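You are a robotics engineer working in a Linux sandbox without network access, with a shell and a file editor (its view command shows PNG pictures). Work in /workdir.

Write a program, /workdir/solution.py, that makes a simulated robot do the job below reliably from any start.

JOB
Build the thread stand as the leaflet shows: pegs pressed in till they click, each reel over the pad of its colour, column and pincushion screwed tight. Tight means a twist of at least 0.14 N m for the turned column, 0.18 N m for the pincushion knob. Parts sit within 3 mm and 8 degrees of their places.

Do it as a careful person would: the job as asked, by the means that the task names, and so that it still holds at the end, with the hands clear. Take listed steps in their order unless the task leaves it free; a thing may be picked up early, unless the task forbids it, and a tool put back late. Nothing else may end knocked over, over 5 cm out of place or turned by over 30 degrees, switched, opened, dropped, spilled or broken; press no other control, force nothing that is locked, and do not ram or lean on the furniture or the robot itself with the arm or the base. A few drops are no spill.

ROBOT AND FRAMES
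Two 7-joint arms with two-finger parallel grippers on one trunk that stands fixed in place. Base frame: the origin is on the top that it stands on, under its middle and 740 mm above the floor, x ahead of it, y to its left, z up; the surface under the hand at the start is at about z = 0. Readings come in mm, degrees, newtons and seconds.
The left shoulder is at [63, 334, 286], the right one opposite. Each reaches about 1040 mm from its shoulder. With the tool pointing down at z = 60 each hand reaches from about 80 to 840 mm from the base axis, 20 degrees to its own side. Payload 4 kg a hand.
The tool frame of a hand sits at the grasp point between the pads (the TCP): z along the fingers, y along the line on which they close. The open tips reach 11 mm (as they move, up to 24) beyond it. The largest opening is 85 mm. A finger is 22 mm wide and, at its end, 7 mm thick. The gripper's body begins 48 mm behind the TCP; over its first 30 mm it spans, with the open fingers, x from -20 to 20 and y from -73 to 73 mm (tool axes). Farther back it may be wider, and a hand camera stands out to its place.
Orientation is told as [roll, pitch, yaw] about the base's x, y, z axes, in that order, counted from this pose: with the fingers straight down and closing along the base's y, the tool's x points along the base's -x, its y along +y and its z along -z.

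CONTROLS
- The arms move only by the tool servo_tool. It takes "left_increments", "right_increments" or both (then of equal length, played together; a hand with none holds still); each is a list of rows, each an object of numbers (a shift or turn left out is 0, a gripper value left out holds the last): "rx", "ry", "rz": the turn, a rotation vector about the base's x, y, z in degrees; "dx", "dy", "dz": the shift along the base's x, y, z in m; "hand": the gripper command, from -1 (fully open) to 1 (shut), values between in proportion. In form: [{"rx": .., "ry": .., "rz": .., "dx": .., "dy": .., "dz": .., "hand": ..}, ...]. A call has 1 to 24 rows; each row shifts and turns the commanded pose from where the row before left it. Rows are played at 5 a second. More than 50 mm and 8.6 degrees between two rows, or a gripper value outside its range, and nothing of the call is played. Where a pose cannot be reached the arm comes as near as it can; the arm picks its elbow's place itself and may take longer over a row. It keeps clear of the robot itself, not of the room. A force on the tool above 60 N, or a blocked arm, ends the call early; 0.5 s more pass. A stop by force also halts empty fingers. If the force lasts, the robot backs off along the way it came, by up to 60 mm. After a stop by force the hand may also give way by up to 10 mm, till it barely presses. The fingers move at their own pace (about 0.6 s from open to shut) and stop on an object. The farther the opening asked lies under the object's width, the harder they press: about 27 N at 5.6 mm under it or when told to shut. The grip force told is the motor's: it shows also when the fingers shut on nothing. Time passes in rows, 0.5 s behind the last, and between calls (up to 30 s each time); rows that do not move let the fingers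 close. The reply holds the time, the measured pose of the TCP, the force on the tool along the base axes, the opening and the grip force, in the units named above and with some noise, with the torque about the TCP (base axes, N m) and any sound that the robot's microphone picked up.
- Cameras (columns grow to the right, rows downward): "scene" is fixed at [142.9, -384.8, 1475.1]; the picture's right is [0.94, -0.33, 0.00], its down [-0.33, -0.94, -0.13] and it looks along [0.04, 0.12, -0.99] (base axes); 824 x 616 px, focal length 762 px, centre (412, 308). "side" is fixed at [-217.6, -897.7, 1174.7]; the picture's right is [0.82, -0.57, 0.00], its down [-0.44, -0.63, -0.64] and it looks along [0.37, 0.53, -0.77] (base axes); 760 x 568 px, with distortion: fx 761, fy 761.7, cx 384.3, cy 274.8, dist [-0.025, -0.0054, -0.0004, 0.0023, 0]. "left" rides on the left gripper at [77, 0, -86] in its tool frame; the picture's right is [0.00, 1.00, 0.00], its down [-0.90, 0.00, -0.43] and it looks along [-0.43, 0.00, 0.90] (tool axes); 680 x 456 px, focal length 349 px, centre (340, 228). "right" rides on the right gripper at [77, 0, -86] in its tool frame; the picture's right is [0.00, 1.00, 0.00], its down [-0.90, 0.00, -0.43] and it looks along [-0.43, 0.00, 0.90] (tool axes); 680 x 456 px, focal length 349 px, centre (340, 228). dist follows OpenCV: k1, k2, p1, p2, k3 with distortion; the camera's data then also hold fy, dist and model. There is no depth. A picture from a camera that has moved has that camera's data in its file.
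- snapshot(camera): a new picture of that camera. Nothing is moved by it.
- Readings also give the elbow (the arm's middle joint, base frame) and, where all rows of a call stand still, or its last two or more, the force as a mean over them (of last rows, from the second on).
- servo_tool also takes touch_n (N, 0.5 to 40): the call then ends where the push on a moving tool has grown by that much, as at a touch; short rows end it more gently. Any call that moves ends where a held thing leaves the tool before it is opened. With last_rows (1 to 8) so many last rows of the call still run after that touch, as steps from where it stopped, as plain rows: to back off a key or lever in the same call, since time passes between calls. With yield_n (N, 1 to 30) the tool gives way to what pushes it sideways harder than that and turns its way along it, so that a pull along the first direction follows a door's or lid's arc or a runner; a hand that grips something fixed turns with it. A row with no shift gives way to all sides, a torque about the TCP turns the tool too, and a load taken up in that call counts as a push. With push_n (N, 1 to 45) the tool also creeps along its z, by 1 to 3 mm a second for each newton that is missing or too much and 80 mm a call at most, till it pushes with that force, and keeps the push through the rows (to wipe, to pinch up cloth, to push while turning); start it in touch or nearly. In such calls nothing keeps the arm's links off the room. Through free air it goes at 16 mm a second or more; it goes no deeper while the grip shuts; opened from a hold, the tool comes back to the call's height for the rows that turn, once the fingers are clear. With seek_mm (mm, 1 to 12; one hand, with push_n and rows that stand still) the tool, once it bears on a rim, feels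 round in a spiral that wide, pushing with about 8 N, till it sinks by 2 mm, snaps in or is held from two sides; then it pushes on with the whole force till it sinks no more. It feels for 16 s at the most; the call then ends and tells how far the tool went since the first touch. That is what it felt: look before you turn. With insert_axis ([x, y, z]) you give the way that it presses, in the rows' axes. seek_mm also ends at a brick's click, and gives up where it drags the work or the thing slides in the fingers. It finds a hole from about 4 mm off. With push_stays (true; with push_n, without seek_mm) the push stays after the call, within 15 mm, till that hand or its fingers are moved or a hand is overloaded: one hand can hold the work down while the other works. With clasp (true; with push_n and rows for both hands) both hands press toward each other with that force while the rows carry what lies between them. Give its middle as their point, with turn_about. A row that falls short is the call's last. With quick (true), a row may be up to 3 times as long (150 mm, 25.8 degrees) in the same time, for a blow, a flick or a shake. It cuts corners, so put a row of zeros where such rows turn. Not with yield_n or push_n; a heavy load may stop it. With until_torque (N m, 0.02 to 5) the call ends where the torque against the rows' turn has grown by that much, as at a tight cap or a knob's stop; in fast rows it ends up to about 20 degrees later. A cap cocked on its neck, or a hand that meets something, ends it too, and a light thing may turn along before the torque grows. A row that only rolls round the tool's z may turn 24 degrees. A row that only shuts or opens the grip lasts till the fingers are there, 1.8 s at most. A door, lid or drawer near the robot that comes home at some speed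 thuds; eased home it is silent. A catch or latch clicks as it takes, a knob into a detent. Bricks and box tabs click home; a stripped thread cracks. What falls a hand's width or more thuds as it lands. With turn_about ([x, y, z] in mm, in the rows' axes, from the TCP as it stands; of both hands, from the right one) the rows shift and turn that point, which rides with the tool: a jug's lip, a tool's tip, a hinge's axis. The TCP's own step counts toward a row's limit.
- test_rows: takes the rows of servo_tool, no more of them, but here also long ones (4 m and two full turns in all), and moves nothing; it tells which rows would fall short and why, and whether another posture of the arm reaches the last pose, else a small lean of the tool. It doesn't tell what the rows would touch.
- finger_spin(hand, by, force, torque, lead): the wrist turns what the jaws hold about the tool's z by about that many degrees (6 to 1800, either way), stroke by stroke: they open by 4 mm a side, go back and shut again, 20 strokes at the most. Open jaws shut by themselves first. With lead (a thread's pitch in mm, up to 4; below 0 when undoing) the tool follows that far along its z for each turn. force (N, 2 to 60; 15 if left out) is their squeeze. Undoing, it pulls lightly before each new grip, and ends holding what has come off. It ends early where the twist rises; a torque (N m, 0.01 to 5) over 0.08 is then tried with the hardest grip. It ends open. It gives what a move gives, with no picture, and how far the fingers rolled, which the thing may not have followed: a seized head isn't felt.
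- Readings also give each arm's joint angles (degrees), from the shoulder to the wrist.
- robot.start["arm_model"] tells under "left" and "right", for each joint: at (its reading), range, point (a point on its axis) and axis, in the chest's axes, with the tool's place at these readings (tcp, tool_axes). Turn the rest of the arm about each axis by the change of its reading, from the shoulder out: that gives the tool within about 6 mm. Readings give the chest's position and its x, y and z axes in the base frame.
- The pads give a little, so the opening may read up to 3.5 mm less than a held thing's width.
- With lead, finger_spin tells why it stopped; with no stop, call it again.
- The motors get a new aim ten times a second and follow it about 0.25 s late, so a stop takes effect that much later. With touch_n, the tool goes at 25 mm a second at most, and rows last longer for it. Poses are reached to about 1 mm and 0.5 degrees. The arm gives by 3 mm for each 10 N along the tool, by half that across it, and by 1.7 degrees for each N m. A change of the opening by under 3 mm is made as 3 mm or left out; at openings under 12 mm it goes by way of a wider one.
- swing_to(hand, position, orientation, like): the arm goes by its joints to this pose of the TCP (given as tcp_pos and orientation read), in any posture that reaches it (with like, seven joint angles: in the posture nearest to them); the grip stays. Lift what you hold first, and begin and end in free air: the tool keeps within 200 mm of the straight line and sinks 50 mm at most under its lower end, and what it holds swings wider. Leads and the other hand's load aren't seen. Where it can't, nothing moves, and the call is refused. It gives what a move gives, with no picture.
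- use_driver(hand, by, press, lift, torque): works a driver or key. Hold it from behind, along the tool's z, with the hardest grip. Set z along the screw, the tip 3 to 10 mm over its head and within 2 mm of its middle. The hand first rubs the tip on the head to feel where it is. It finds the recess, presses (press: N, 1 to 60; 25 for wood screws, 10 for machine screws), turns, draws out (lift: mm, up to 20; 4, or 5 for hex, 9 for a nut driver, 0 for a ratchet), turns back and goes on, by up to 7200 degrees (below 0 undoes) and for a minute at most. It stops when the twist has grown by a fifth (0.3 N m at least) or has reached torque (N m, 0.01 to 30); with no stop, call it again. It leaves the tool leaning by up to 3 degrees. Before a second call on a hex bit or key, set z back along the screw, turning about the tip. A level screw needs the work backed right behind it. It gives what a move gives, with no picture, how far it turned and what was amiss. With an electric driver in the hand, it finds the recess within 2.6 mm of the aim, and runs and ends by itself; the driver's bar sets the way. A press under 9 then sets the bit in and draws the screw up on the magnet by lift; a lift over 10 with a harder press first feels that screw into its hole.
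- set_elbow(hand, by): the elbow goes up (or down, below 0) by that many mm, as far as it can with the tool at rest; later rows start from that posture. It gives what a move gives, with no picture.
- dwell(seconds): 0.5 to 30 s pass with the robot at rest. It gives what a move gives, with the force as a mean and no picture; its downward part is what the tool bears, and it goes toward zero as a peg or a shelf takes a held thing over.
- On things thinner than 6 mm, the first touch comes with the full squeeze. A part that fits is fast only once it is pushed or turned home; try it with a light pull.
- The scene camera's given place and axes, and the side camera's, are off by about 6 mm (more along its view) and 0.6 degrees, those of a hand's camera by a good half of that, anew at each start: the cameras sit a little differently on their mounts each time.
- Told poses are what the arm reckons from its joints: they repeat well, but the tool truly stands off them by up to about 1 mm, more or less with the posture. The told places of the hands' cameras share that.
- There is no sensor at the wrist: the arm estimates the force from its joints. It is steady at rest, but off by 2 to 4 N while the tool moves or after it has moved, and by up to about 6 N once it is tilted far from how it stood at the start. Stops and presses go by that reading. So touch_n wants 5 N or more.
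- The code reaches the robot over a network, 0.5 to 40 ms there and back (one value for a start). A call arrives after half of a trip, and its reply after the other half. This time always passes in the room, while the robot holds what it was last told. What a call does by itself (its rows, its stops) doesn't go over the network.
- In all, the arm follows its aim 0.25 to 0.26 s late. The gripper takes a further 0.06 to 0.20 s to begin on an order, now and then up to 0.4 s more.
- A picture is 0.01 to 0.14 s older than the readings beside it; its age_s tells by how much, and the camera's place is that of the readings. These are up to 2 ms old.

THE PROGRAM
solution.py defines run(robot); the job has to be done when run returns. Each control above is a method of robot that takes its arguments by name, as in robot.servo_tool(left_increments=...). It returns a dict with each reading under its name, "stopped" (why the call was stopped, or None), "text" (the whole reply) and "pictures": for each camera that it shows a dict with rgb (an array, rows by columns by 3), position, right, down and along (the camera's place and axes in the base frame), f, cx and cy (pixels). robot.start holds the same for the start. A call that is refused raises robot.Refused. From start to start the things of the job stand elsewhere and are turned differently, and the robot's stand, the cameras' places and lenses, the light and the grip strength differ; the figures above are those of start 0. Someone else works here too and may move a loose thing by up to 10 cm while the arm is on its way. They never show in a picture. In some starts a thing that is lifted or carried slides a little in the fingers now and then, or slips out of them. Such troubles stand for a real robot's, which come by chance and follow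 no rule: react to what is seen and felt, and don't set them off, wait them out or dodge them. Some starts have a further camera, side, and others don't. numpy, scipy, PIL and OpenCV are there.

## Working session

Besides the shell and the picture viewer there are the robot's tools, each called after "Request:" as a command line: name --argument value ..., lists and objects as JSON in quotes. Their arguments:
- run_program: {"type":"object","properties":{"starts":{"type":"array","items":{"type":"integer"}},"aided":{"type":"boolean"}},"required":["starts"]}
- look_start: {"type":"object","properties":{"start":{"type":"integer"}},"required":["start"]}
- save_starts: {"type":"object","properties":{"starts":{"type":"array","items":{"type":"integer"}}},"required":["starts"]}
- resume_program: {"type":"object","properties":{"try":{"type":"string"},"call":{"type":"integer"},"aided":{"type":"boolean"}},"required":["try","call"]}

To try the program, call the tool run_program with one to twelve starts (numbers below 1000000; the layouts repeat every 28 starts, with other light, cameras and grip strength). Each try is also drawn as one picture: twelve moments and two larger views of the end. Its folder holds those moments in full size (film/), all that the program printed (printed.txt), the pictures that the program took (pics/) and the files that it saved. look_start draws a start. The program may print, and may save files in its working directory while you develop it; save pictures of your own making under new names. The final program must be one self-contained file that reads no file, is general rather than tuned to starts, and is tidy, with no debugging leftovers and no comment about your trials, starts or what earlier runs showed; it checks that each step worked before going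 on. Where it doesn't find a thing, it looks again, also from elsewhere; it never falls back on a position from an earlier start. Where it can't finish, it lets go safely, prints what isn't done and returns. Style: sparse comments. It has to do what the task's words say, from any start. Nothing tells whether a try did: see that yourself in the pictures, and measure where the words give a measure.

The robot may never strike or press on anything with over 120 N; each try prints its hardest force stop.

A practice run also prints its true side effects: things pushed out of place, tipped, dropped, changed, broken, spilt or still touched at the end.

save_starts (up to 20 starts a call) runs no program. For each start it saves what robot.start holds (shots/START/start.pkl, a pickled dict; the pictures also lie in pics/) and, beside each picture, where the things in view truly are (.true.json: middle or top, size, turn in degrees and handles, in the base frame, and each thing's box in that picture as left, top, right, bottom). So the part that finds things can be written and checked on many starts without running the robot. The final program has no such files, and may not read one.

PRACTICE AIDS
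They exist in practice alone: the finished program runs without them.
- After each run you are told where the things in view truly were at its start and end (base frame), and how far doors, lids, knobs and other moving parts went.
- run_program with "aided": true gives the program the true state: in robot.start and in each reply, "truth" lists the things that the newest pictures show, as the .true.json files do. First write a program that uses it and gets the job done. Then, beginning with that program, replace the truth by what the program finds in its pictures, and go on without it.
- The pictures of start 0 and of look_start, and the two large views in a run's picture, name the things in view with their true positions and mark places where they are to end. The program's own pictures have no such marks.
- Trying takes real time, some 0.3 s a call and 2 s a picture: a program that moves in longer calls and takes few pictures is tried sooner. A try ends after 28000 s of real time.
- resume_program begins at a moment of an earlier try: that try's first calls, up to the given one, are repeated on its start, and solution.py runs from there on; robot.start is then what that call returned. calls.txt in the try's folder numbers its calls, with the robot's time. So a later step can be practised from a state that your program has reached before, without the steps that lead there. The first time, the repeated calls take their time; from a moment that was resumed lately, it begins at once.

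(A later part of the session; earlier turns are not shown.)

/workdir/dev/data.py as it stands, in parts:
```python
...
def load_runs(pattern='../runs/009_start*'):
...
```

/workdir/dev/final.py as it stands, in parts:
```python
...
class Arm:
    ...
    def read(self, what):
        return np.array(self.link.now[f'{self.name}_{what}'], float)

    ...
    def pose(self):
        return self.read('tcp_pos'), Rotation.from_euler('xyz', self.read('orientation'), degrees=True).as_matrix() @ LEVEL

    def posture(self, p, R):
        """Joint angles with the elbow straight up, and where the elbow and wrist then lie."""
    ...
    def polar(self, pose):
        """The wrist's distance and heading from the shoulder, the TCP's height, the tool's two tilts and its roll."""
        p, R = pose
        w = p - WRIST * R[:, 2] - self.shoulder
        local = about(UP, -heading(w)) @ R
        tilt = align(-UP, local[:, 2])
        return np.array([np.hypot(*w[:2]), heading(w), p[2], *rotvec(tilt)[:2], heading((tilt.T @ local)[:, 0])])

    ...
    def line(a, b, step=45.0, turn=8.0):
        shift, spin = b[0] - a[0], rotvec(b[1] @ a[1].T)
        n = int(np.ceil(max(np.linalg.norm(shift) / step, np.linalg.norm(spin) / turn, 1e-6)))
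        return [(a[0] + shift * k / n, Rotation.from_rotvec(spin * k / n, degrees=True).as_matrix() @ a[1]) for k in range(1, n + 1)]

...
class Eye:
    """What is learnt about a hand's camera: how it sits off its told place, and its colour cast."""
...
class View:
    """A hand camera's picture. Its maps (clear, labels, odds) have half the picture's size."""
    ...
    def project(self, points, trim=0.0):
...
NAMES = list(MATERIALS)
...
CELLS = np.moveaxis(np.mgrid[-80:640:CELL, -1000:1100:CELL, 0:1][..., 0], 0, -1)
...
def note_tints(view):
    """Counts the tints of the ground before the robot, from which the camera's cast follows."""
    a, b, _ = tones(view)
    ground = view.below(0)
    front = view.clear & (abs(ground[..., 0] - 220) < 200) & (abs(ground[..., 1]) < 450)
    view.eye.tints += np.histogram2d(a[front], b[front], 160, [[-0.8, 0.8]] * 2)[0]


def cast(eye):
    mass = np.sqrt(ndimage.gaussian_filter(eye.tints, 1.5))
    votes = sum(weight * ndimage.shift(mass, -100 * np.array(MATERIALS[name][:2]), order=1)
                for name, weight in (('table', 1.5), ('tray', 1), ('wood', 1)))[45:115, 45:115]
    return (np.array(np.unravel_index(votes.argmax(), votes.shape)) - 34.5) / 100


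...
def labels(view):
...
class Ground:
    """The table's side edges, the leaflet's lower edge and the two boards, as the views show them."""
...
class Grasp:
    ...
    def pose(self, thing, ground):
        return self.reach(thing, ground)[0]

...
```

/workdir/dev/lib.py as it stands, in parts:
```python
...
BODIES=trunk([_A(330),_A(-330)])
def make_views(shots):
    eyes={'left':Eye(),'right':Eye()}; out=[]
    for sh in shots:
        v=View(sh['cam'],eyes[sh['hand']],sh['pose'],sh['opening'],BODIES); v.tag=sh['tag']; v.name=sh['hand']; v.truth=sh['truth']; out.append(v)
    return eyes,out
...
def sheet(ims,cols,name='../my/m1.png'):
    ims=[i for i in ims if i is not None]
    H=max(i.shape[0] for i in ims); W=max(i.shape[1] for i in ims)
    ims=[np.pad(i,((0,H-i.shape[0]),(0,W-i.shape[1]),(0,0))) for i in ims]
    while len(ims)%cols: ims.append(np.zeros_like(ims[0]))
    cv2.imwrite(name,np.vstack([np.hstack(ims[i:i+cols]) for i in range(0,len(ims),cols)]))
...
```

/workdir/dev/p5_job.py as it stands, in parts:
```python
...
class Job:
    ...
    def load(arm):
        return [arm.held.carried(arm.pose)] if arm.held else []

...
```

```bash
cd /workdir/runs; ls 011_start77/pics | head -30; cat ../dev/lib.py; cat ../dev/t11.py; cat ../dev/data.py
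```

```text
000_left.json
000_left.png
000_right.json
000_right.png
000_scene.json
000_scene.png
000_side.json
000_side.png
010_left.json
010_left.png
012_left.json
012_left.png
015_left.json
015_left.png
017_left.json
017_left.png
019_right.json
019_right.png
021_right.json
021_right.png
024_right.json
024_right.png
026_right.json
026_right.png
030_left.json
030_left.png
032_left.json
032_left.png
034_left.json
034_left.png
import time,sys,os
for f in ('p1_geom','p3_arm','p2a_view','p2b_find','p2c_scene','p4_plan','data','truthlib'):
    if os.path.exists(f+'.py'): exec(compile(open(f+'.py').read(),f+'.py','exec'))
np.set_printoptions(precision=2,suppress=True,linewidth=200)
class _A:
    def __init__(s,y): s.shoulder=np.array([60.,y,286.])
BODIES=trunk([_A(330),_A(-330)])
def make_views(shots):
    eyes={'left':Eye(),'right':Eye()}; out=[]
    for sh in shots:
        v=View(sh['cam'],eyes[sh['hand']],sh['pose'],sh['opening'],BODIES); v.tag=sh['tag']; v.name=sh['hand']; v.truth=sh['truth']; out.append(v)
    return eyes,out
def draw(view,things,others=(),zoom=3,pad=25,size=None):
    P=[]
    for t in things:
        p,_=contour(t,view.camera()[0],1.5); P.append(p[view.sees(p,[*things,*others])])
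    uv=view.project(np.concatenate(P))
    if len(uv)<3: return None
    lo=np.maximum(uv.min(0)-pad,0).astype(int); hi=np.minimum(uv.max(0)+pad,view.size).astype(int)
    if size: zoom=size/(hi-lo).max()
    im=cv2.resize(view.picture['rgb'][lo[1]:hi[1],lo[0]:hi[0],::-1],None,fx=zoom,fy=zoom,interpolation=cv2.INTER_CUBIC)
    for q in (uv-lo+.5)*zoom-.5: cv2.circle(im,tuple((q*16).round().astype(int)),14,(255,0,255),-1,cv2.LINE_AA,4)
    return im
def sheet(ims,cols,name='../my/m1.png'):
    ims=[i for i in ims if i is not None]
    H=max(i.shape[0] for i in ims); W=max(i.shape[1] for i in ims)
    ims=[np.pad(i,((0,H-i.shape[0]),(0,W-i.shape[1]),(0,0))) for i in ims]
    while len(ims)%cols: ims.append(np.zeros_like(ims[0]))
    cv2.imwrite(name,np.vstack([np.hstack(ims[i:i+cols]) for i in range(0,len(ims),cols)]))
def calibrated(s,shots):
    W=pickle.load(open('worlds.pkl','rb'))[s]
    eyes,views=make_views(shots)
    for h in eyes: eyes[h].trim=W['trim'][h].copy()
    return eyes,views
exec(open('lib.py').read())
def describe(t,T):
    best=None
    for x in T:
        y=truth_thing(x)
        if y is None: continue
        d=gap(y.middle,t.middle)
        if best is None or d<best[0]: best=(d,y,x)
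    d,y,x=best
    return '%s%s(%.0f,%.0f/%d)'%(t.name[:4],'' if y.name==t.name and d<10 else '!!!!'+y.name,d,t.tilt,x['tilt'])
for s in sys.argv[1:]:
    shots=load_runs('../runs/009_start'+s)[int(s)]
    eyes,allviews=make_views(shots); T=merged_truth(shots)
    views=[v for v in allviews if v.tag[0]!='F']; t0=time.time()
    for v in views: note_tints(v)
    S=Scene(); S.ground=G=Ground(views); ok=S.find_foot(views); foot,_,g=truth_world(T)
    print('==',s,ok,'R %d/%d L %d/%d far %d'%(G.right,g.right,G.left,g.left,G.far),S.foot.base-foot.base,'%.1f'%wrap(S.foot.turn-foot.turn),end=' ')
    for h in eyes:
        F=[v for v in allviews if v.tag[0]=='F' and v.name==h]
        print([S.fit_foot(F,slack=k,eye=eyes[h]) for k in (7,2)],(S.foot.base-foot.base)[:2],end=' ')
    S.find_parts(views,[x.name for x in STEPS])
    print('\n',len(S.loose),*[describe(p[0],T) for p in S.loose],'%.0fs'%(time.time()-t0))
import glob,pickle,re
def load_runs(pattern='../runs/009_start*'):
    out={}
    for d in sorted(glob.glob(pattern)):
        try: D=pickle.load(open(d+'/shots.pkl','rb'))
        except Exception: continue
        s=int(re.search(r'start(\d+)',d).group(1))
        for sh in D['shots']:
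            sh['cam']['rgb']=cv2.imdecode(sh['png'],1)[:,:,::-1].copy()
        out[s]=D['shots']
    return out
def merged_truth(shots):
    th={}
    for sh in shots:
        for t in sh['truth']:
            th[(t['name'],round(t['centre'][1]/10) if 'peg' in t['name'] else 0)]=t
    return list(th.values())
def old_view(f,eye,opening=85.):
    o=pickle.load(open(f'../runs/{f}.pkl','rb')); h,c=list(o['pictures'].items())[0]
    Rc=np.column_stack([c['right'],c['down'],c['along']]); Rt=Rc@np.column_stack([[0,1,0],[-.903,0,-.4297],[-.4297,0,.903]]).T
    v=View(c,eye,(c['position']-Rt@[77,0,-86.5],Rt),opening,BODIES); v.tag=f.split('/')[1]; v.name=h; v.truth=o['truth']; return v
```

```bash
cd /workdir/runs; grep -n -E "STEP|TROUBLE|SURVEY|no route|test_rows|parts" 011_start68/log.txt | cut -c1-300 | head -70
```

```text
3:[24] SURVEY call 6
16:[46]    test_rows every row is in reach
27:[79]   parts 13 dish[ 317. -507.   16.]/1 knob[ 397. -334.   32.]/1 colu[ 301. -329.   62.]/0 red [297. 193.  30.]/1 gree[372. 262.  22.]/1 yell[270. 124.  30.]/1 blue[137.  -8.  21.]/0 whit[144. 207.  21.]/1 peg[ 227. -430.   42.]/1 peg[ 227. -380.   42.]/0 peg[ 227. -479.   42.]/1 peg[ 227. -52
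28:[79] STEP peg in the red pad call 42
49:[132] STEP peg in the yellow pad call 75
72:[178] TROUBLE <run_path>.Trouble: the left arm fell short ['in build', 'in g', 'in install', 'in click', 'in <genexpr>', 'in g', 'in press', 'in travel']
73:[180] STEP peg in the yellow pad call 112
83:[191] STEP peg in the green pad call 121
103:[232] STEP peg in the blue pad call 147
123:[268] STEP peg in the white pad call 176
138:[295] STEP red reel call 196
152:[322] STEP yellow reel call 216
166:[348] STEP green reel call 233
185:[386] STEP blue reel call 259
199:[414] STEP white reel call 279
213:[450] STEP column call 300
235:[602] STEP dish call 326
236:[602]    test_rows right hand would fall short: row 14, 15, 16, 17, 18, 19, 20, 21, 22, 23, 24 (row 14: joint 6, 7 at its end (1 is at the shoulder); short by 23.0 mm and 13.0 degrees; another posture of the arm reaches the last pose)
237:[602]    test_rows right hand would fall short: row 12, 13, 14, 15, 16, 17, 18, 19, 20, 21, 22, 23, 24 (row 12: joint 6, 7 at its end (1 is at the shoulder); short by 3.0 mm and 2.0 degrees; another posture of the arm reaches the last pose)
238:[602]    test_rows right hand would fall short: row 12, 13, 14, 15, 16, 17, 18, 19, 20, 21, 22, 23, 24 (row 12: joint 6, 7 at its end (1 is at the shoulder); short by 22.0 mm and 14.0 degrees; another posture of the arm reaches the last pose)
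239:[602]    test_rows right hand would fall short: row 11, 12, 13, 14, 15, 16, 17, 18, 19, 20, 21, 22, 23, 24 (row 11: joint 6, 7 at its end (1 is at the shoulder); short by 12.0 mm and 9.0 degrees; another posture of the arm reaches the last pose)
240:[602]    test_rows right hand would fall short: row 12, 13, 14, 15, 16, 17, 18, 19, 20, 21, 22, 23, 24 (row 12: joint 6, 7 at its end (1 is at the shoulder); short by 10.0 mm and 6.0 degrees; another posture of the arm reaches the last pose)
241:[602]    test_rows right hand would fall short: row 14, 15, 16, 17, 18, 19, 20, 21, 22, 23, 24 (row 14: joint 6, 7 at its end (1 is at the shoulder); short by 28.0 mm and 15.0 degrees; another posture of the arm reaches the last pose)
242:[602]    test_rows right hand would fall short: row 11, 12, 13, 14, 15, 16, 17, 18, 19, 20, 21, 22, 23, 24 (row 11: joint 6, 7 at its end (1 is at the shoulder); short by 3.0 mm and 2.0 degrees; another posture of the arm reaches the last pose)
243:[602]    test_rows right hand would fall short: row 11, 12, 13, 14, 15, 16, 17, 18, 19, 20, 21, 22, 23, 24 (row 11: joint 6, 7 at its end (1 is at the shoulder); short by 20.0 mm and 13.0 degrees; another posture of the arm reaches the last pose)
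244:[602]    test_rows right hand would fall short: row 12, 13, 14, 15, 16, 17, 18, 19, 20, 21, 22, 23, 24 (row 12: joint 6, 7 at its end (1 is at the shoulder); short by 22.0 mm and 14.0 degrees; another posture of the arm reaches the last pose)
245:[602]    test_rows right hand would fall short: row 11, 12, 13, 14, 15, 16, 17, 18, 19, 20, 21, 22, 23, 24 (row 11: joint 6, 7 at its end (1 is at the shoulder); short by 3.0 mm and 2.0 degrees; another posture of the arm reaches the last pose)
246:[602]    test_rows right hand would fall short: row 12, 13, 14, 15, 16, 17, 18, 19, 20, 21, 22, 23, 24 (row 12: joint 6, 7 at its end (1 is at the shoulder); short by 3.0 mm and 2.0 degrees; another posture of the arm reaches the last pose)
247:[602]    test_rows right hand would fall short: row 11, 12, 13, 14, 15, 16, 17, 18, 19, 20, 21, 22, 23, 24 (row 11: joint 6, 7 at its end (1 is at the shoulder); short by 12.0 mm and 9.0 degrees; another posture of the arm reaches the last pose)
248:[602]    test_rows right hand would fall short: row 12, 13, 14, 15, 16, 17, 18, 19, 20, 21, 22, 23, 24 (row 12: joint 6, 7 at its end (1 is at the shoulder); short by 10.0 mm and 6.0 degrees; another posture of the arm reaches the last pose)
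249:[602]    test_rows right hand would fall short: row 11, 12, 13, 14, 15, 16, 17, 18, 19, 20, 21, 22, 23, 24 (row 11: joint 6, 7 at its end (1 is at the shoulder); short by 20.0 mm and 13.0 degrees; another posture of the arm reaches the last pose)
250:[602]    test_rows right hand would fall short: row 14, 15, 16, 17, 18, 19, 20, 21, 22, 23, 24 (row 14: joint 6, 7 at its end (1 is at the shoulder); short by 23.0 mm and 13.0 degrees; another posture of the arm reaches the last pose)
251:[602]    test_rows right hand would fall short: row 14, 15, 16, 17, 18, 19, 20, 21, 22, 23, 24 (row 14: joint 6, 7 at its end (1 is at the shoulder); short by 28.0 mm and 15.0 degrees; another posture of the arm reaches the last pose)
252:[602] TROUBLE <run_path>.Trouble: the dish is out of reach ['in build', 'in g', 'in install', 'in fetch', 'in pick_up']
253:[608] SURVEY call 327
254:[611] TROUBLE <run_path>.Trouble: the right arm fell short ['in build', 'in g', 'in survey', 'in sweep', 'in travel']
255:[611] SURVEY call 329
256:[612] TROUBLE <run_path>.Trouble: the right arm fell short ['in build', 'in g', 'in survey', 'in sweep', 'in travel']
257:[612] SURVEY call 330
258:[614] TROUBLE <run_path>.Trouble: the right arm fell short ['in build', 'in g', 'in survey', 'in sweep', 'in travel']
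259:[614] SURVEY call 332
260:[614] TROUBLE <run_path>.Trouble: the right arm fell short ['in build', 'in g', 'in survey', 'in sweep', 'in travel']
261:[614] SURVEY call 333
262:[615] TROUBLE <run_path>.Trouble: the right arm fell short ['in build', 'in g', 'in survey', 'in sweep', 'in travel']
263:[615] SURVEY call 334
264:[616] TROUBLE <run_path>.Trouble: the right arm fell short ['in build', 'in g', 'in survey', 'in sweep', 'in travel']
265:[616] SURVEY call 335
266:[617] TROUBLE <run_path>.Trouble: the right arm fell short ['in build', 'in g', 'in survey', 'in sweep', 'in travel']
```

```bash
cd /workdir/runs; sed -n 213,235p 011_start68/log.txt | cut -c1-400; sed -n 318,330p 011_start68/calls.txt | cut -c1-300; cd 011_start77/pics; python -c "
import cv2,numpy as np
ims=[cv2.imread(f) for f in ['000_scene.png','010_left.png','012_left.png','015_left.png','017_left.png','000_side.png']]
ims=[cv2.resize(i,(680,456)) for i in ims]
cv2.imwrite('/workdir/my/m1.png',np.vstack([np.hstack(ims[:2]),np.hstack(ims[2:4]),np.hstack(ims[4:])]))"
```

```text
[450] STEP column call 300
[454]  grasp right spin 75.0 lean -10 False 72 astray 30
[454]    pic 54 right
[454]   refit column [ 302.1 -328.8   62. ] t0.4 err [ 1.1  0.2 -1. ] tt0 S0.87 moved [ 0.8  0.6 -0.2] 2
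[458]    #304 servo_tool r {'touch_n': 7.0} [ 304.3 -328.1   90.6] F [1.1 1.5 0.3] Tz 0.17 w 38.4   
[463]  carried [ 358.7 -143.6   27. ] spin 30.0 w 24.8 q [ 11.  29. -29. 107.  14.  58. -17.]
[463]    pic 55 right
[463]   held column [ 358.6 -144.1  114.9] t0.4 err [ 1.6 -0.1 -0.1] tt0 base [12.8  0.7 81.6] was [12.8  0.  82.3] tilt -10.8 [0.84, 0.71, 0.59, 0.53, 0.38, 0.86]
[463]   foot foot [ 358.6 -144.2   17.5] t0.0 err [ 1.6 -0.2 -0.5] tt0 turn -98.7 [0.88] 
[466]    #310 servo_tool r {'touch_n': 7.0} [ 360.3 -142.6  121.3] F [ 0.9  1.7 -0.6] Tz 0.12 w 24.8   
[470]    #314 servo_tool r {'touch_n': 7.0} [ 360.8 -142.4  109.9] F [-0.2  2.7 -0.1] Tz 0.10 w 24.8 stopped in row 4 (right hand): the force on the tool changed by as much as   
[472]  regrip
[474]    pic 56 right
[474]   foot foot [ 358.7 -143.6   17.5] t0.0 err [ 1.7  0.4 -0.5] tt0 turn -98.7 [0.9] 
[474]   height 27.4 column [ 359.  -143.5   81.9] t0.0 err [ 2.   0.5 -0.1] tt0 [0.82, 0.87, 0.89, 0.88]
[478]    #320 servo_tool r {'touch_n': 7.0} [ 359.2 -143.7  110.4] F [-0.3 -0.3  0.9] Tz 0.10 w 37.2   
[530]    #322 finger_spin r {'by': 720, 'lead': 1.25, 'torque': 0.25} [ 356.8 -144.5  109.6] F [0.2 2.  0.8] Tz -0.08 w 37.6   ['fingers rolled: 720.0', 'strokes: 5']
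[589]    #323 finger_spin r {'by': 720, 'lead': 1.25, 'torque': 0.25} [ 357.1 -143.8  107.3] F [ 0.2  0.7 -0.7] Tz -0.07 w 37.6   ['fingers rolled: 720.0', 'strokes: 5']
[600]    #324 finger_spin r {'by': 720, 'lead': 1.25, 'torque': 0.25} [ 357.9 -144.   107.6] F [0.  0.8 0.8] Tz 0.06 w 37.6 the twist at the wrist rose to the torque asked for  ['fingers rolled: 2.0', 'strokes: 2', 'stopped: the twist at the wrist rose to the torque asked for']
[602]    pic 57 right
[602]   foot foot [ 358.2 -143.9   17.5] t0.0 err [ 1.2  0.1 -0.5] tt0 turn -98.7 [0.87] 
[602]   height 20.9 column [ 357.9 -143.9   75.4] t0.0 err [ 0.9  0.1 -1.6] tt0 [0.91, 0.83, 0.59, 0.56]
[602] STEP dish call 326
318 432.2 s servo_tool
319 433.0 s servo_tool
320 434.4 s servo_tool
321 435.7 s servo_tool
322 435.8 s test_rows
323 439.5 s servo_tool
324 439.6 s snapshot
325 440.8 s servo_tool
326 442.1 s servo_tool
327 442.8 s servo_tool
328 443.5 s servo_tool
329 447.7 s servo_tool
330 448.6 s servo_tool
```

View /workdir/my/m1.png

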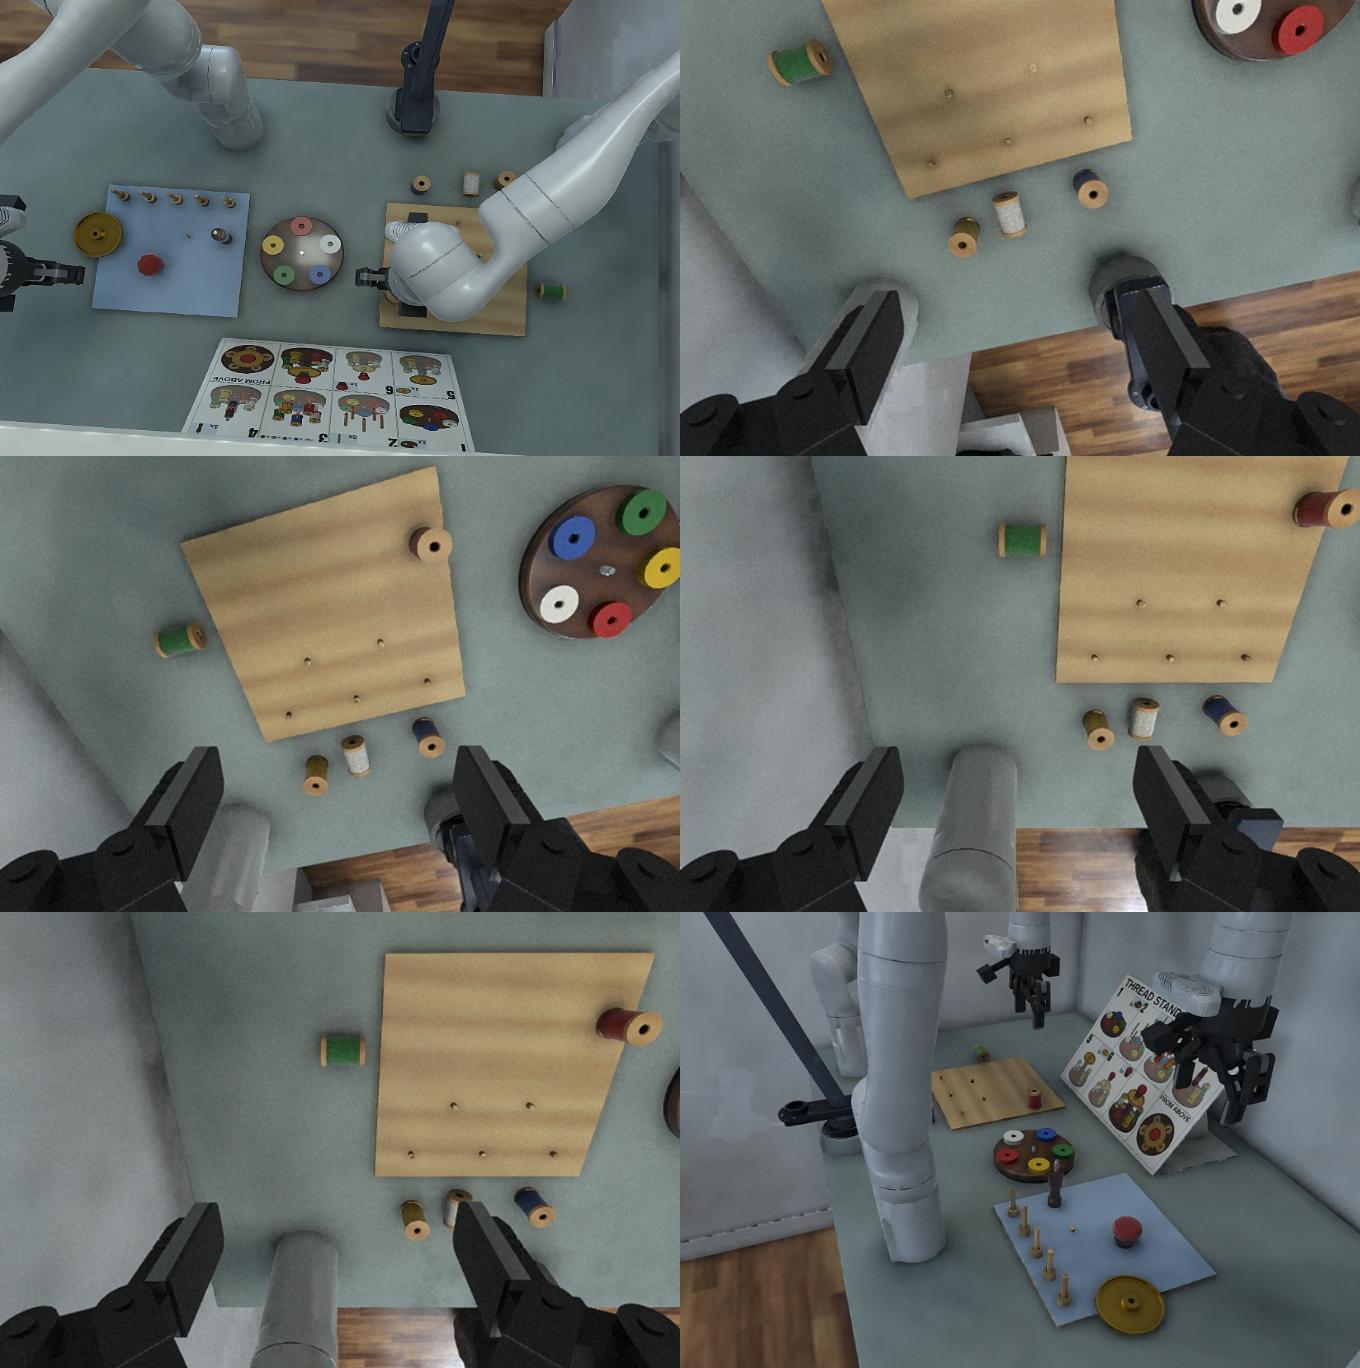

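```bash
cd /workdir/dev; cat ../runs/011_start77/pics/010_left.json | head -c 700; echo; cat >> data.py <<'E'
import json
def run_views(d,numbers=None,eyes=None,opening=85.,first=None):
    eyes=eyes or {'left':Eye(),'right':Eye()}; out=[]
    fs=[f for f in sorted(glob.glob(f'../runs/{d}/pics/*.json'),key=lambda f:int(os.path.basename(f).split('_')[0])) if not os.path.basename(f).startswith('000') and 'true' not in f]
    if numbers is not None: fs=[fs[i-1] for i in numbers if i<=len(fs)]
    for f in fs:
        c=json.load(open(f)); h=os.path.basename(f)[:-5].split('_')[1]
        c={k:(np.array(v) if isinstance(v,list) else v) for k,v in c.items()}
        c['rgb']=cv2.imread(f[:-5]+'.png')[:,:,::-1].copy()
        Rc=np.column_stack([c['right'],c['down'],c['along']]); Rt=Rc@np.column_stack([[0,1,0],[-.903,0,-.4297],[-.4297,0,.903]]).T
        v=View(c,eyes[h],(c['position']-Rt@[77,0,-86.5],Rt),opening,BODIES); v.tag=os.path.basename(f)[:-5]; v.name=h; out.append(v)
    return eyes,out
E
cat > t15.py <<'E'
exec(open('lib.py').read())
eyes,views=run_views(sys.argv[1],range(1,9))
for v in views: note_tints(v)
G=Ground(views); print(G.right,G.left,G.far,[cast(e) for e in eyes.values()])
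pal=np.random.default_rng(1).integers(0,255,(20,3)).astype(np.uint8); pal[0]=(0,200,0); pal[1]=(255,128,0)
sheet([np.hstack([cv2.resize(v.rgb[:,:,::-1],(340,228)),pal[labels(v)]*v.clear[...,None]]) for v in views],2)
E
python t15.py 011_start77
```

```text
{"position": [302.9, 69.1, 396.6], "right": [-0.2606, -0.9654, 0.0027], "down": [-0.8713, 0.2364, 0.4302], "along": [-0.4159, 0.1098, -0.9028], "f": 349.0, "cx": 340.0, "cy": 228.0, "age_s": 0.098}
-740.0 680.0 480.0 [array([-0.01, -0.03]), array([ 0.03, -0.04])]
```

View /workdir/my/m1.png

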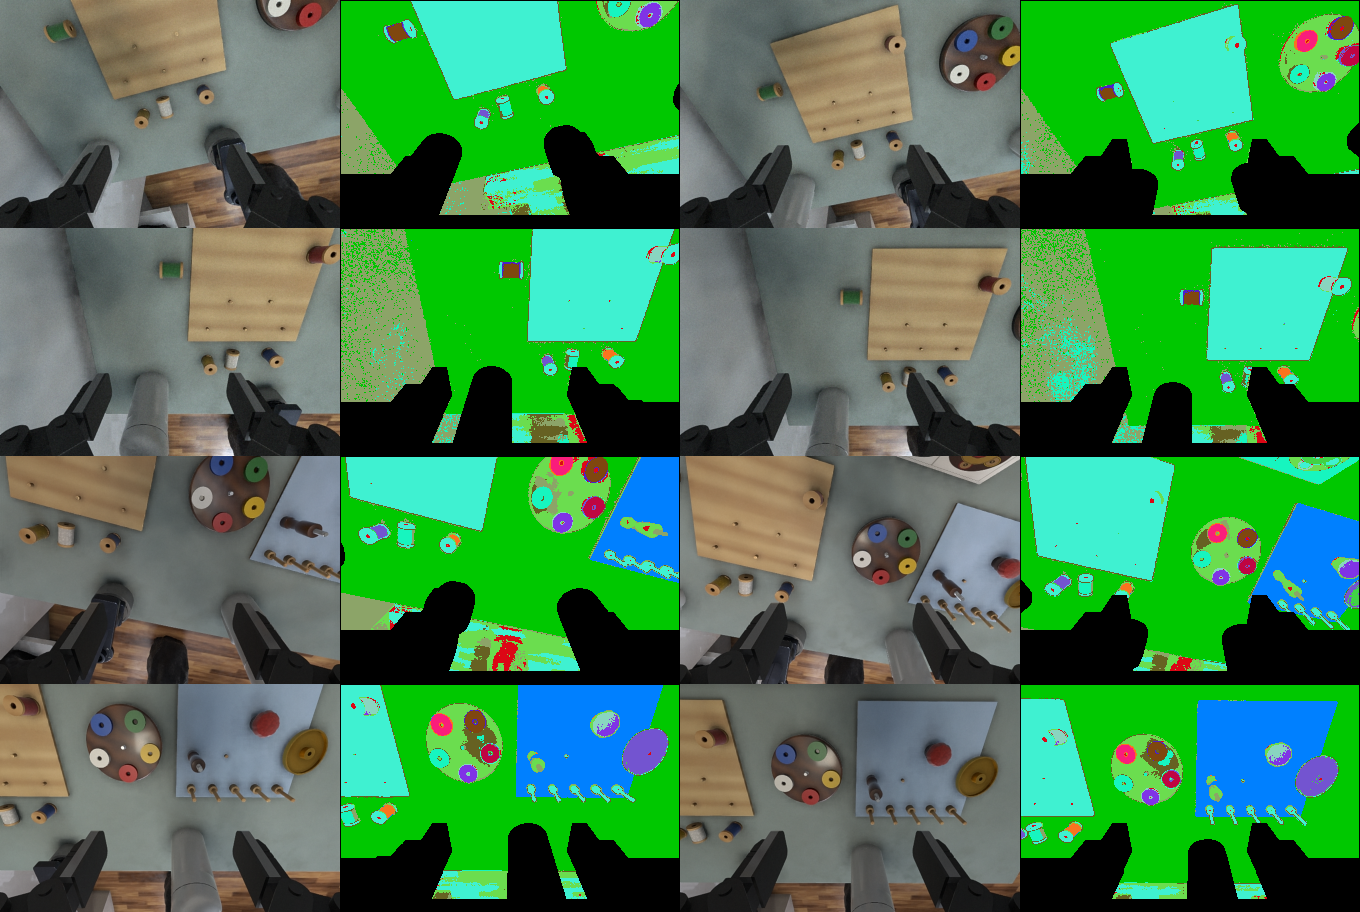

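```bash
cd /workdir/dev; cat truthlib.py | head -50; cat > t16.py <<'E'
exec(open('lib.py').read())
import matplotlib; matplotlib.use('Agg'); import matplotlib.pyplot as plt
ds=sorted(glob.glob('../runs/011_*'))+sorted(glob.glob('../runs/010_*'))
fig,ax=plt.subplots(7,2,figsize=(16,14)); ax=ax.ravel()
for k,d in enumerate(ds):
    eyes,views=run_views(os.path.basename(d),range(1,9))
    for v in views: note_tints(v)
    G=Ground(views)
    votes, seen = np.zeros((len(NAMES), *CELLS.shape[:2])), np.zeros(CELLS.shape[:2])
    for view in views:
        cells = view.cells(view.project(CELLS))
        votes += view.clear[cells] & (labels(view)[cells] == np.arange(len(NAMES))[:, None, None])
        seen += view.clear[cells]
    x, y = CELLS[:, 0, 0], CELLS[0, :, 1]
    V=dict(zip(NAMES,votes[:,(x>40)&(x<G.far-40)].sum(1))); S=seen[(x>40)&(x<G.far-40)].sum(0)
    grey=V['steel']+V['white']+V['white pad']
    ax[k].plot(y,V['table']/np.maximum(V['table']+grey,1)); ax[k].plot(y,S/300); ax[k].plot(y,V['table']/np.maximum(S,1)); ax[k].set_ylim(0,1.05)
    ax[k].axvline(G.left,c='k'); ax[k].axvline(G.right,c='k'); by=G.boards['tray'][0][1]
    ax[k].axvline(by-370,c='r',ls=':'); ax[k].axvline(by+930,c='r',ls=':'); ax[k].set_title(d[-7:],fontsize=8)
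plt.tight_layout(); plt.savefig('../my/m1.png',dpi=80)
E
python t16.py
```

```text
import json
def load_truth(s):
    th={}
    for k in (s%28,s%28+28):
      for c in ['scene','right','left','side']:
        try: d=json.load(open(f'/workdir/shots/{k}/pics/000_{c}.true.json'))
        except Exception: continue
        for t in d['things']:
            key=(t['name'],round(t['centre'][1]/10) if 'peg' in t['name'] else 0)
            if k==s or key not in th: th[key]=t
    return list(th.values())
def truth_thing(t, hint=None):
    n=t['name']
    if 'peg' in n: name,shape='peg',PEG
    elif 'cotton reel' in n: c=n.split()[0]; name,shape=c+' reel',REELS[c]
    elif 'column' in n: name,shape='column',COLUMN
    elif 'dish' in n: name,shape='dish',DISH
    elif 'knob' in n: name,shape='knob',KNOB
    else: return None
    c=np.array(t['centre'],float); tilt=t['tilt']
    if tilt>50: axis=flat(t['yaw']+90.)
    elif tilt>3 and hint is not None: axis=UP*np.cos(np.radians(tilt))+hint(c)*np.sin(np.radians(tilt))
    else: axis=UP; c[2]=t['foot_top_z'][0]+shape.height/2
    return Thing(name,shape,c-axis*shape.height/2,axis)
def truth_foot(t):
    return Foot([t['centre'][0],t['centre'][1],0],t['yaw']-90.)
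class TruthGround:
    def __init__(s,bx,by):
        s.b=[(bx,by),(bx,by+530)]; s.far=bx+130; s.right=by-370; s.left=by+930
    def height(s,p):
        return np.max([8.*((abs(p[...,0]-x)<133)&(abs(p[...,1]-y)<138)) for x,y in s.b],0)
    def hint(s,c):
        x,y=min(s.b,key=lambda b:abs(b[1]-c[1])); d=c[:2]-[x,y]; i=int(np.argmax(abs(d)-[130,135])); v=np.zeros(3); v[i]=np.sign(d[i]); return v
    def spots(s):
        g=np.mgrid[120:s.far-50:25,s.right+100:s.left-100:25,0:1].reshape(3,-1).T.astype(float)
        return g[np.all([(abs(g[:,0]-x)>165)|(abs(g[:,1]-y)>170) for x,y in s.b],0)]
def truth_world(T):
    col=[t for t in T if 'column' in t['name']][0]['centre']
    ground=TruthGround(col[0]+30,col[1]-100)
    foot=truth_foot([t for t in T if 'foot' in t['name']][0])
    loose=[x for x in (truth_thing(t,ground.hint) for t in T if 'peg' not in t['name']) if x]
    loose+=[Thing('peg',PEG,[col[0]-75,col[1]-50*i,8]) for i in range(5)]
    return foot,loose,groundTraceback (most recent call last):
  File "/workdir/dev/t16.py", line 2, in <module>
    import matplotlib; matplotlib.use('Agg'); import matplotlib.pyplot as plt
    ^^^^^^^^^^^^^^^^^
ModuleNotFoundError: No module named 'matplotlib'
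```

```bash
cd /workdir/dev; cat > t16.py <<'E'
exec(open('lib.py').read())
import multiprocessing as mp
def one(d):
    if '009_' in d:
        s=int(d.split('start')[1]); L=load_runs(d)
        if s not in L: return None
        eyes,views=make_views(L[s]); views=[v for v in views if v.tag[0]!='F' and abs(v.pose[0][1])<330]
    else: eyes,views=run_views(os.path.basename(d),range(1,9))
    for v in views: note_tints(v)
    G=Ground(views)
    votes, seen = np.zeros((len(NAMES), *CELLS.shape[:2])), np.zeros(CELLS.shape[:2])
    for view in views:
        cells = view.cells(view.project(CELLS))
        votes += view.clear[cells] & (labels(view)[cells] == np.arange(len(NAMES))[:, None, None])
        seen += view.clear[cells]
    x, y = CELLS[:, 0, 0], CELLS[0, :, 1]
    V=dict(zip(NAMES,votes[:,(x>40)&(x<G.far-40)].sum(1))); S=seen[(x>40)&(x<G.far-40)].sum(0)
    grey=V['steel']+V['white']+V['white pad']
    im=np.full((110,430,3),255,np.uint8)
    for c,v in (((255,0,0),V['table']/np.maximum(V['table']+grey,1)),((0,160,0),np.minimum(S/300,1))):
        cv2.polylines(im,[np.stack([np.arange(len(y)),105-100*v],1).astype(np.int32)],False,c)
    by=G.boards['tray'][0][1]
    for yy,c in ((G.left,(0,0,0)),(G.right,(0,0,0)),(by-370,(0,0,255)),(by+930,(0,0,255))): cv2.line(im,(int((yy+1000)/5),0 if c[2] else 55),(int((yy+1000)/5),55 if c[2] else 110),c)
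    cv2.putText(im,d[-2:],(2,20),0,.5,(0,0,0)); im[:,-1]=0; im[-1]=0
    return im
ds=sorted(glob.glob('../runs/011_*'))+sorted(glob.glob('../runs/010_*'))+sorted(glob.glob('../runs/009_*'))
with mp.Pool(8) as P: sheet(P.map(one,ds),3)
E
nproc; python t16.py
```

```text
2
```

View /workdir/my/m1.png

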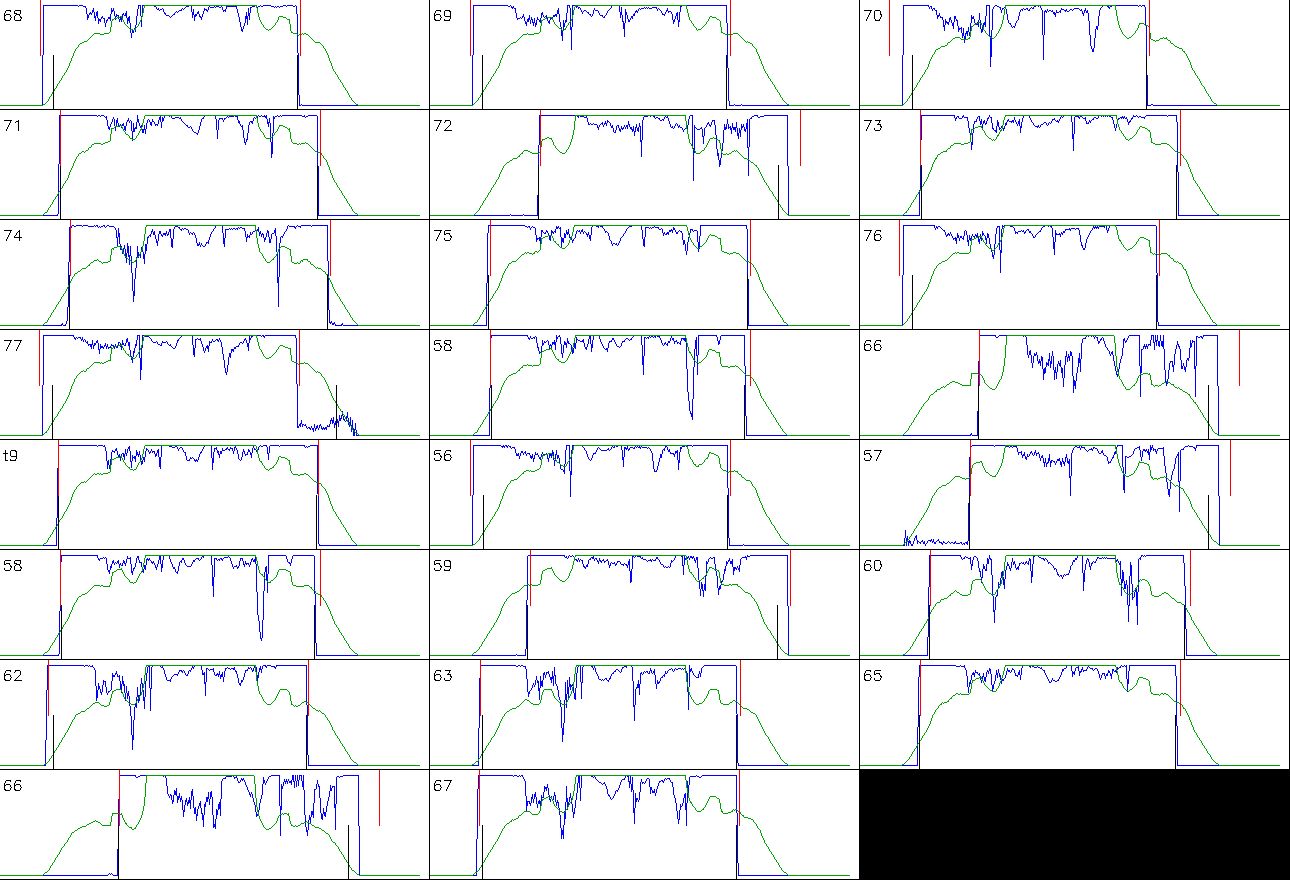

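```bash
cd /workdir/dev; cat fake.py | head -70; cat > t17.py <<'E'
exec(open('lib.py').read())
class L: 
    now={'chest position':[0,0,286.],'arm_model':{'left':{'point':[[60,330,0]]},'right':{'point':[[60,-330,0]]}}}
for h in ('left','right'):
    L.now.update({h+'_tcp_pos':[0,0,0],h+'_orientation':[0,0,0],h+'_width':85})
A={h:Arm(L,h) for h in ('left','right')}
eyes,views=run_views('011_start68',range(54,60))
for v in views:
    a=A[v.name]; print(v.tag,v.pose[0],a.polar(v.pose),a.posture(*v.pose)[0])
E
python t17.py; python - <<'E'
import pickle
s=pickle.load(open('/workdir/shots/0/start.pkl','rb'))
print(s['arm_model']['right']['range'], s['arm_model']['right']['at'])
E
grep -n "finger_spin" ../runs/011_start68/calls.txt
```

```text
import time,sys,os,pickle
for f in ('p1_geom','p3_arm','p2a_view','p2b_find','p2c_scene','p4_plan','p5_job','truthlib'):
    exec(compile(open(f+'.py').read(),f+'.py','exec'))
np.set_printoptions(precision=1,suppress=True,linewidth=200)
def ground_of(g):
    G=Ground.__new__(Ground); G.right,G.left,G.far=g.right-10,g.left-20,g.far+3
    G.boards={n:(np.array(b,float),np.array([133.,138.]),np.eye(2)) for n,b in zip(('tray','wood'),g.b)}
    return G
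class FakeRobot:
    class Refused(Exception): pass
    def __init__(s,start): s.start=start; s.job=None; s.t=0
    def put(s,arm,p,R,w=None):
        o={f'{arm.name}_tcp_pos':p,f'{arm.name}_orientation':Rotation.from_matrix(R@LEVEL).as_euler('xyz',degrees=True),f'{arm.name}_elbow':arm.posture(p,R)[1],'text':'heard: snap torque asked for','stopped':None}
        if w is not None: o[f'{arm.name}_width']=w
        return o
    def arm(s,k): return next(a for a in s.job.arms if a.name+'_increments' in k or k.get('hand')==a.name)
    def servo_tool(s,**k):
        a=s.arm(k); p,R=a.pose; w=None
        for r in k[a.name+'_increments']:
            p=p+1000*np.array([r['dx'],r['dy'],r['dz']]); R=Rotation.from_rotvec([r['rx'],r['ry'],r['rz']],degrees=True).as_matrix()@R
            if 'hand' in r: w=max((1-r['hand'])*42.5, s.job.want if r['hand']==1 else 0)
            s.t+=.2
        o=s.put(a,p,R,w)
        if k.get('touch_n')==5 and not a.held: return dict(o,stopped='touch',**{a.name+'_tcp_pos':p+UP*5})
        return o
    def test_rows(s,**k): return dict(text='')
    def swing_to(s,**k): return s.put(s.arm(k),np.array(k['position']),Rotation.from_euler('xyz',k['orientation'],degrees=True).as_matrix()@LEVEL)
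    def finger_spin(s,**k): return dict(text='torque asked for')
class FakeJob(Job):
    want=0; notes=[]
    def look(s,arm): return None
    def survey(s):
        s.lost=False; s.notes.append('SURVEY')
    def close_in(s,g,part): s.want=part[0].shape.width; s.notes.append('%s%s:%s%d'%(part[0].name[:3],'*'*int(part[0].tilt>50),g.arm.name[0],g.lean))
    def aim_at(s,*a): pass
    def check_seat(s,*a): pass
    def put_down(s,arm,t): r=Job.put_down(s,arm,t); s.notes+=['STAND' if t.tilt<50 else 'RELAY']*r; return r
    def regrip(s,arm,step): s.notes.append('regrip'); return Job.regrip(s,arm,step)
    def route(s,arm,pose,opening=None):
        r=Job.route(s,arm,pose,opening)
        if r is None: s.notes.append('NOROUTE-'+sys._getframe(1).f_code.co_name+'-'+sys._getframe(2).f_code.co_name); s.bad=(arm,arm.aim,pose,opening,arm.held)
        return r
fit_held=lambda held,*a:held
def make(s):
    r=FakeRobot(pickle.load(open(f'../shots/{s}/start.pkl','rb'))); j=r.job=FakeJob(r); j.notes=[]
    foot,loose,g=truth_world(load_truth(s)); j.scene.ground=ground_of(g); j.scene.foot=foot
    j.scene.loose=[[t]+[Thing('socket',SOCKET,t.base)]*(t.shape is PEG) for t in loose]; j.lost=False
    j.unfold()
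    return j
if __name__=='__main__':
  for s in (map(int,sys.argv[1:]) if sys.argv[1:] else range(28)):
    j=make(s); t0=time.time()
    for arm in j.arms:
        n=0; base=j.scene.foot.base; outward=heading(base-arm.shoulder)
        for roll,height in ((0,230),(-75,170),(75,155)):
            n+=any(j.go(arm,upright(base+out*flat(outward)+UP*height,outward+roll),JAW_SPAN) for out in (10,45,80))
        if n<3: j.notes.append(f'CAL{n}')
    j.unfold=lambda:None
    try: j.build(); j.finish()
    except GiveUp as e: j.notes.append('GIVEUP '+str(e))
    print(s,' '.join(j.notes),'%.0fs'%(time.time()-t0),flush=True)
375_right [ 304.23 -329.19  165.96] [297.69   2.32 165.96  -1.68   9.96  11.82] [  2.32  11.17   0.   125.38   2.09  53.45  10.43]
382_right [ 361.05 -142.38  143.57] [410.42  31.52 143.57   0.47  10.33  -1.56] [ 31.52  25.77   0.   107.87  -0.56  56.72  -1.21]
393_right [ 359.9  -143.71  181.05] [353.67  31.97 181.05   0.     0.     0.24] [ 31.97  15.45   0.   114.32   0.18  50.35   0.12]
404_right [ 358.67 -144.21  178.06] [348.76  31.99 178.06  -0.05  -0.22 171.02] [ 31.99  15.17   0.   115.43   0.15  48.84 170.92]
[[-175.0, 175.0], [-126.0, 126.0], [-175.0, 175.0], [2.0, 145.0], [-175.0, 175.0], [-117.0, 117.0], [-175.0, 175.0]] [32.32, 13.96, 65.4, 90.13, -12.58, 84.05, -146.23]
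357:357 529.8 s finger_spin
358:358 588.6 s finger_spin
359:359 600.2 s finger_spin
```

```bash
cd /workdir/runs; for d in 011_* 010_start58; do echo -n "$d: "; awk '/STEP peg/{printf " |"} /STEP red reel/{exit} /push_n/{match($0,/push_n.: [0-9]+/); printf " P%s",substr($0,RSTART+9,2)} /snap/{printf " snap"} /TROUBLE/{printf " T"}' $d/log.txt; echo; done; grep -h -B1 "push_n" 011_start{69,70,71,72}/log.txt | cut -c1-130 | head -60
```

```text
011_start68:  | P30 snap | P30 P44 T | P30 snap | P30 snap | snap | snap
011_start69:  | snap | snap | snap | snap | P30 snap
011_start70:  | P10 snap | P30 snap | snap | snap | snap
011_start71:  | snap | P30 snap | P30 snap | snap | snap
011_start72:  | P30 snap | snap | snap | snap | P30 snap
011_start73:  | snap | snap | snap | snap | snap
011_start74:  | snap | P30 snap | P30 snap | snap | snap
011_start75:  | P30 snap | snap | P30 snap | snap | snap
011_start76:  | snap | snap | snap | snap | P30 snap
011_start77:  T T T T T T T T T T T T
010_start58:  | P30 snap | P30 snap | snap | snap | snap
[236]    #151 servo_tool r {'touch_n': 7.0} [ 319.8 -131.8  115.2] F [-0.5  1.9  2.1] Tz -0.01 w 0.0 stopped in row 4 (right hand)
[239]    #152 servo_tool r {'push_n': 30.0} [ 321.7 -130.   113.5] F [-2.5 -0.1 30.3] Tz -0.02 w 0.0  ['heard: snap'] 
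--
[129]    #75 servo_tool l {'touch_n': 7.0} [ 279.7 -271.9   94.8] F [-3.7  1.3  0.6] Tz 0.09 w 7.6 stopped in row 4 (left hand): t
[132]    #76 servo_tool l {'push_n': 10.0, 'seek_mm': 5.0, 'insert_axis': [0, 0, -1]} [ 279.6 -271.6   86.4] F [-3.6  0.5  1.6] Tz
--
[170]    #104 servo_tool l {'touch_n': 7.0} [ 332.5 -240.5  114.8] F [-1.5  0.1  2.1] Tz 0.02 w 0.0 stopped in row 5 (left hand): 
[173]    #105 servo_tool l {'push_n': 30.0} [ 333.7 -243.2  112.9] F [-5.   7.5 30.7] Tz 0.00 w 0.0  ['heard: snap'] 
--
[154]    #93 servo_tool l {'touch_n': 7.0} [ 294.6 -130.1  114.7] F [0.3 1.5 1.4] Tz 0.08 w 0.0 stopped in row 5 (left hand): the 
[157]    #94 servo_tool l {'push_n': 30.0} [ 295.2 -132.3  112.9] F [-3.9  5.8 30.5] Tz 0.11 w 0.0  ['heard: snap'] 
--
[191]    #122 servo_tool l {'touch_n': 7.0} [ 353.1 -102.5  114.5] F [-0.1  0.2  1.5] Tz 0.15 w 0.0 stopped in row 4 (left hand): 
[194]    #123 servo_tool l {'push_n': 30.0} [ 354.4 -105.7  113. ] F [-2.1  2.9 30.2] Tz 0.09 w 0.0  ['heard: snap'] 
--
[114]    #64 servo_tool r {'touch_n': 7.0} [198.4 202.7 115.2] F [ 0.7 -1.4 -0.5] Tz 0.10 w 0.0 stopped in row 5 (right hand): the
[117]    #65 servo_tool r {'push_n': 30.0} [198.8 205.2 113.3] F [ 0.2 -6.  29.9] Tz -0.05 w 0.0  ['heard: snap'] 
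--
[230]    #151 servo_tool r {'touch_n': 7.0} [231.8 257.8 115.1] F [-0.1 -0.4 -0.2] Tz 0.07 w 0.0 stopped in row 5 (right hand): th
[233]    #152 servo_tool r {'push_n': 30.0} [231.1 260.  113.2] F [-1.2 -8.3 30.9] Tz 0.01 w 0.0  ['heard: snap'] 
```

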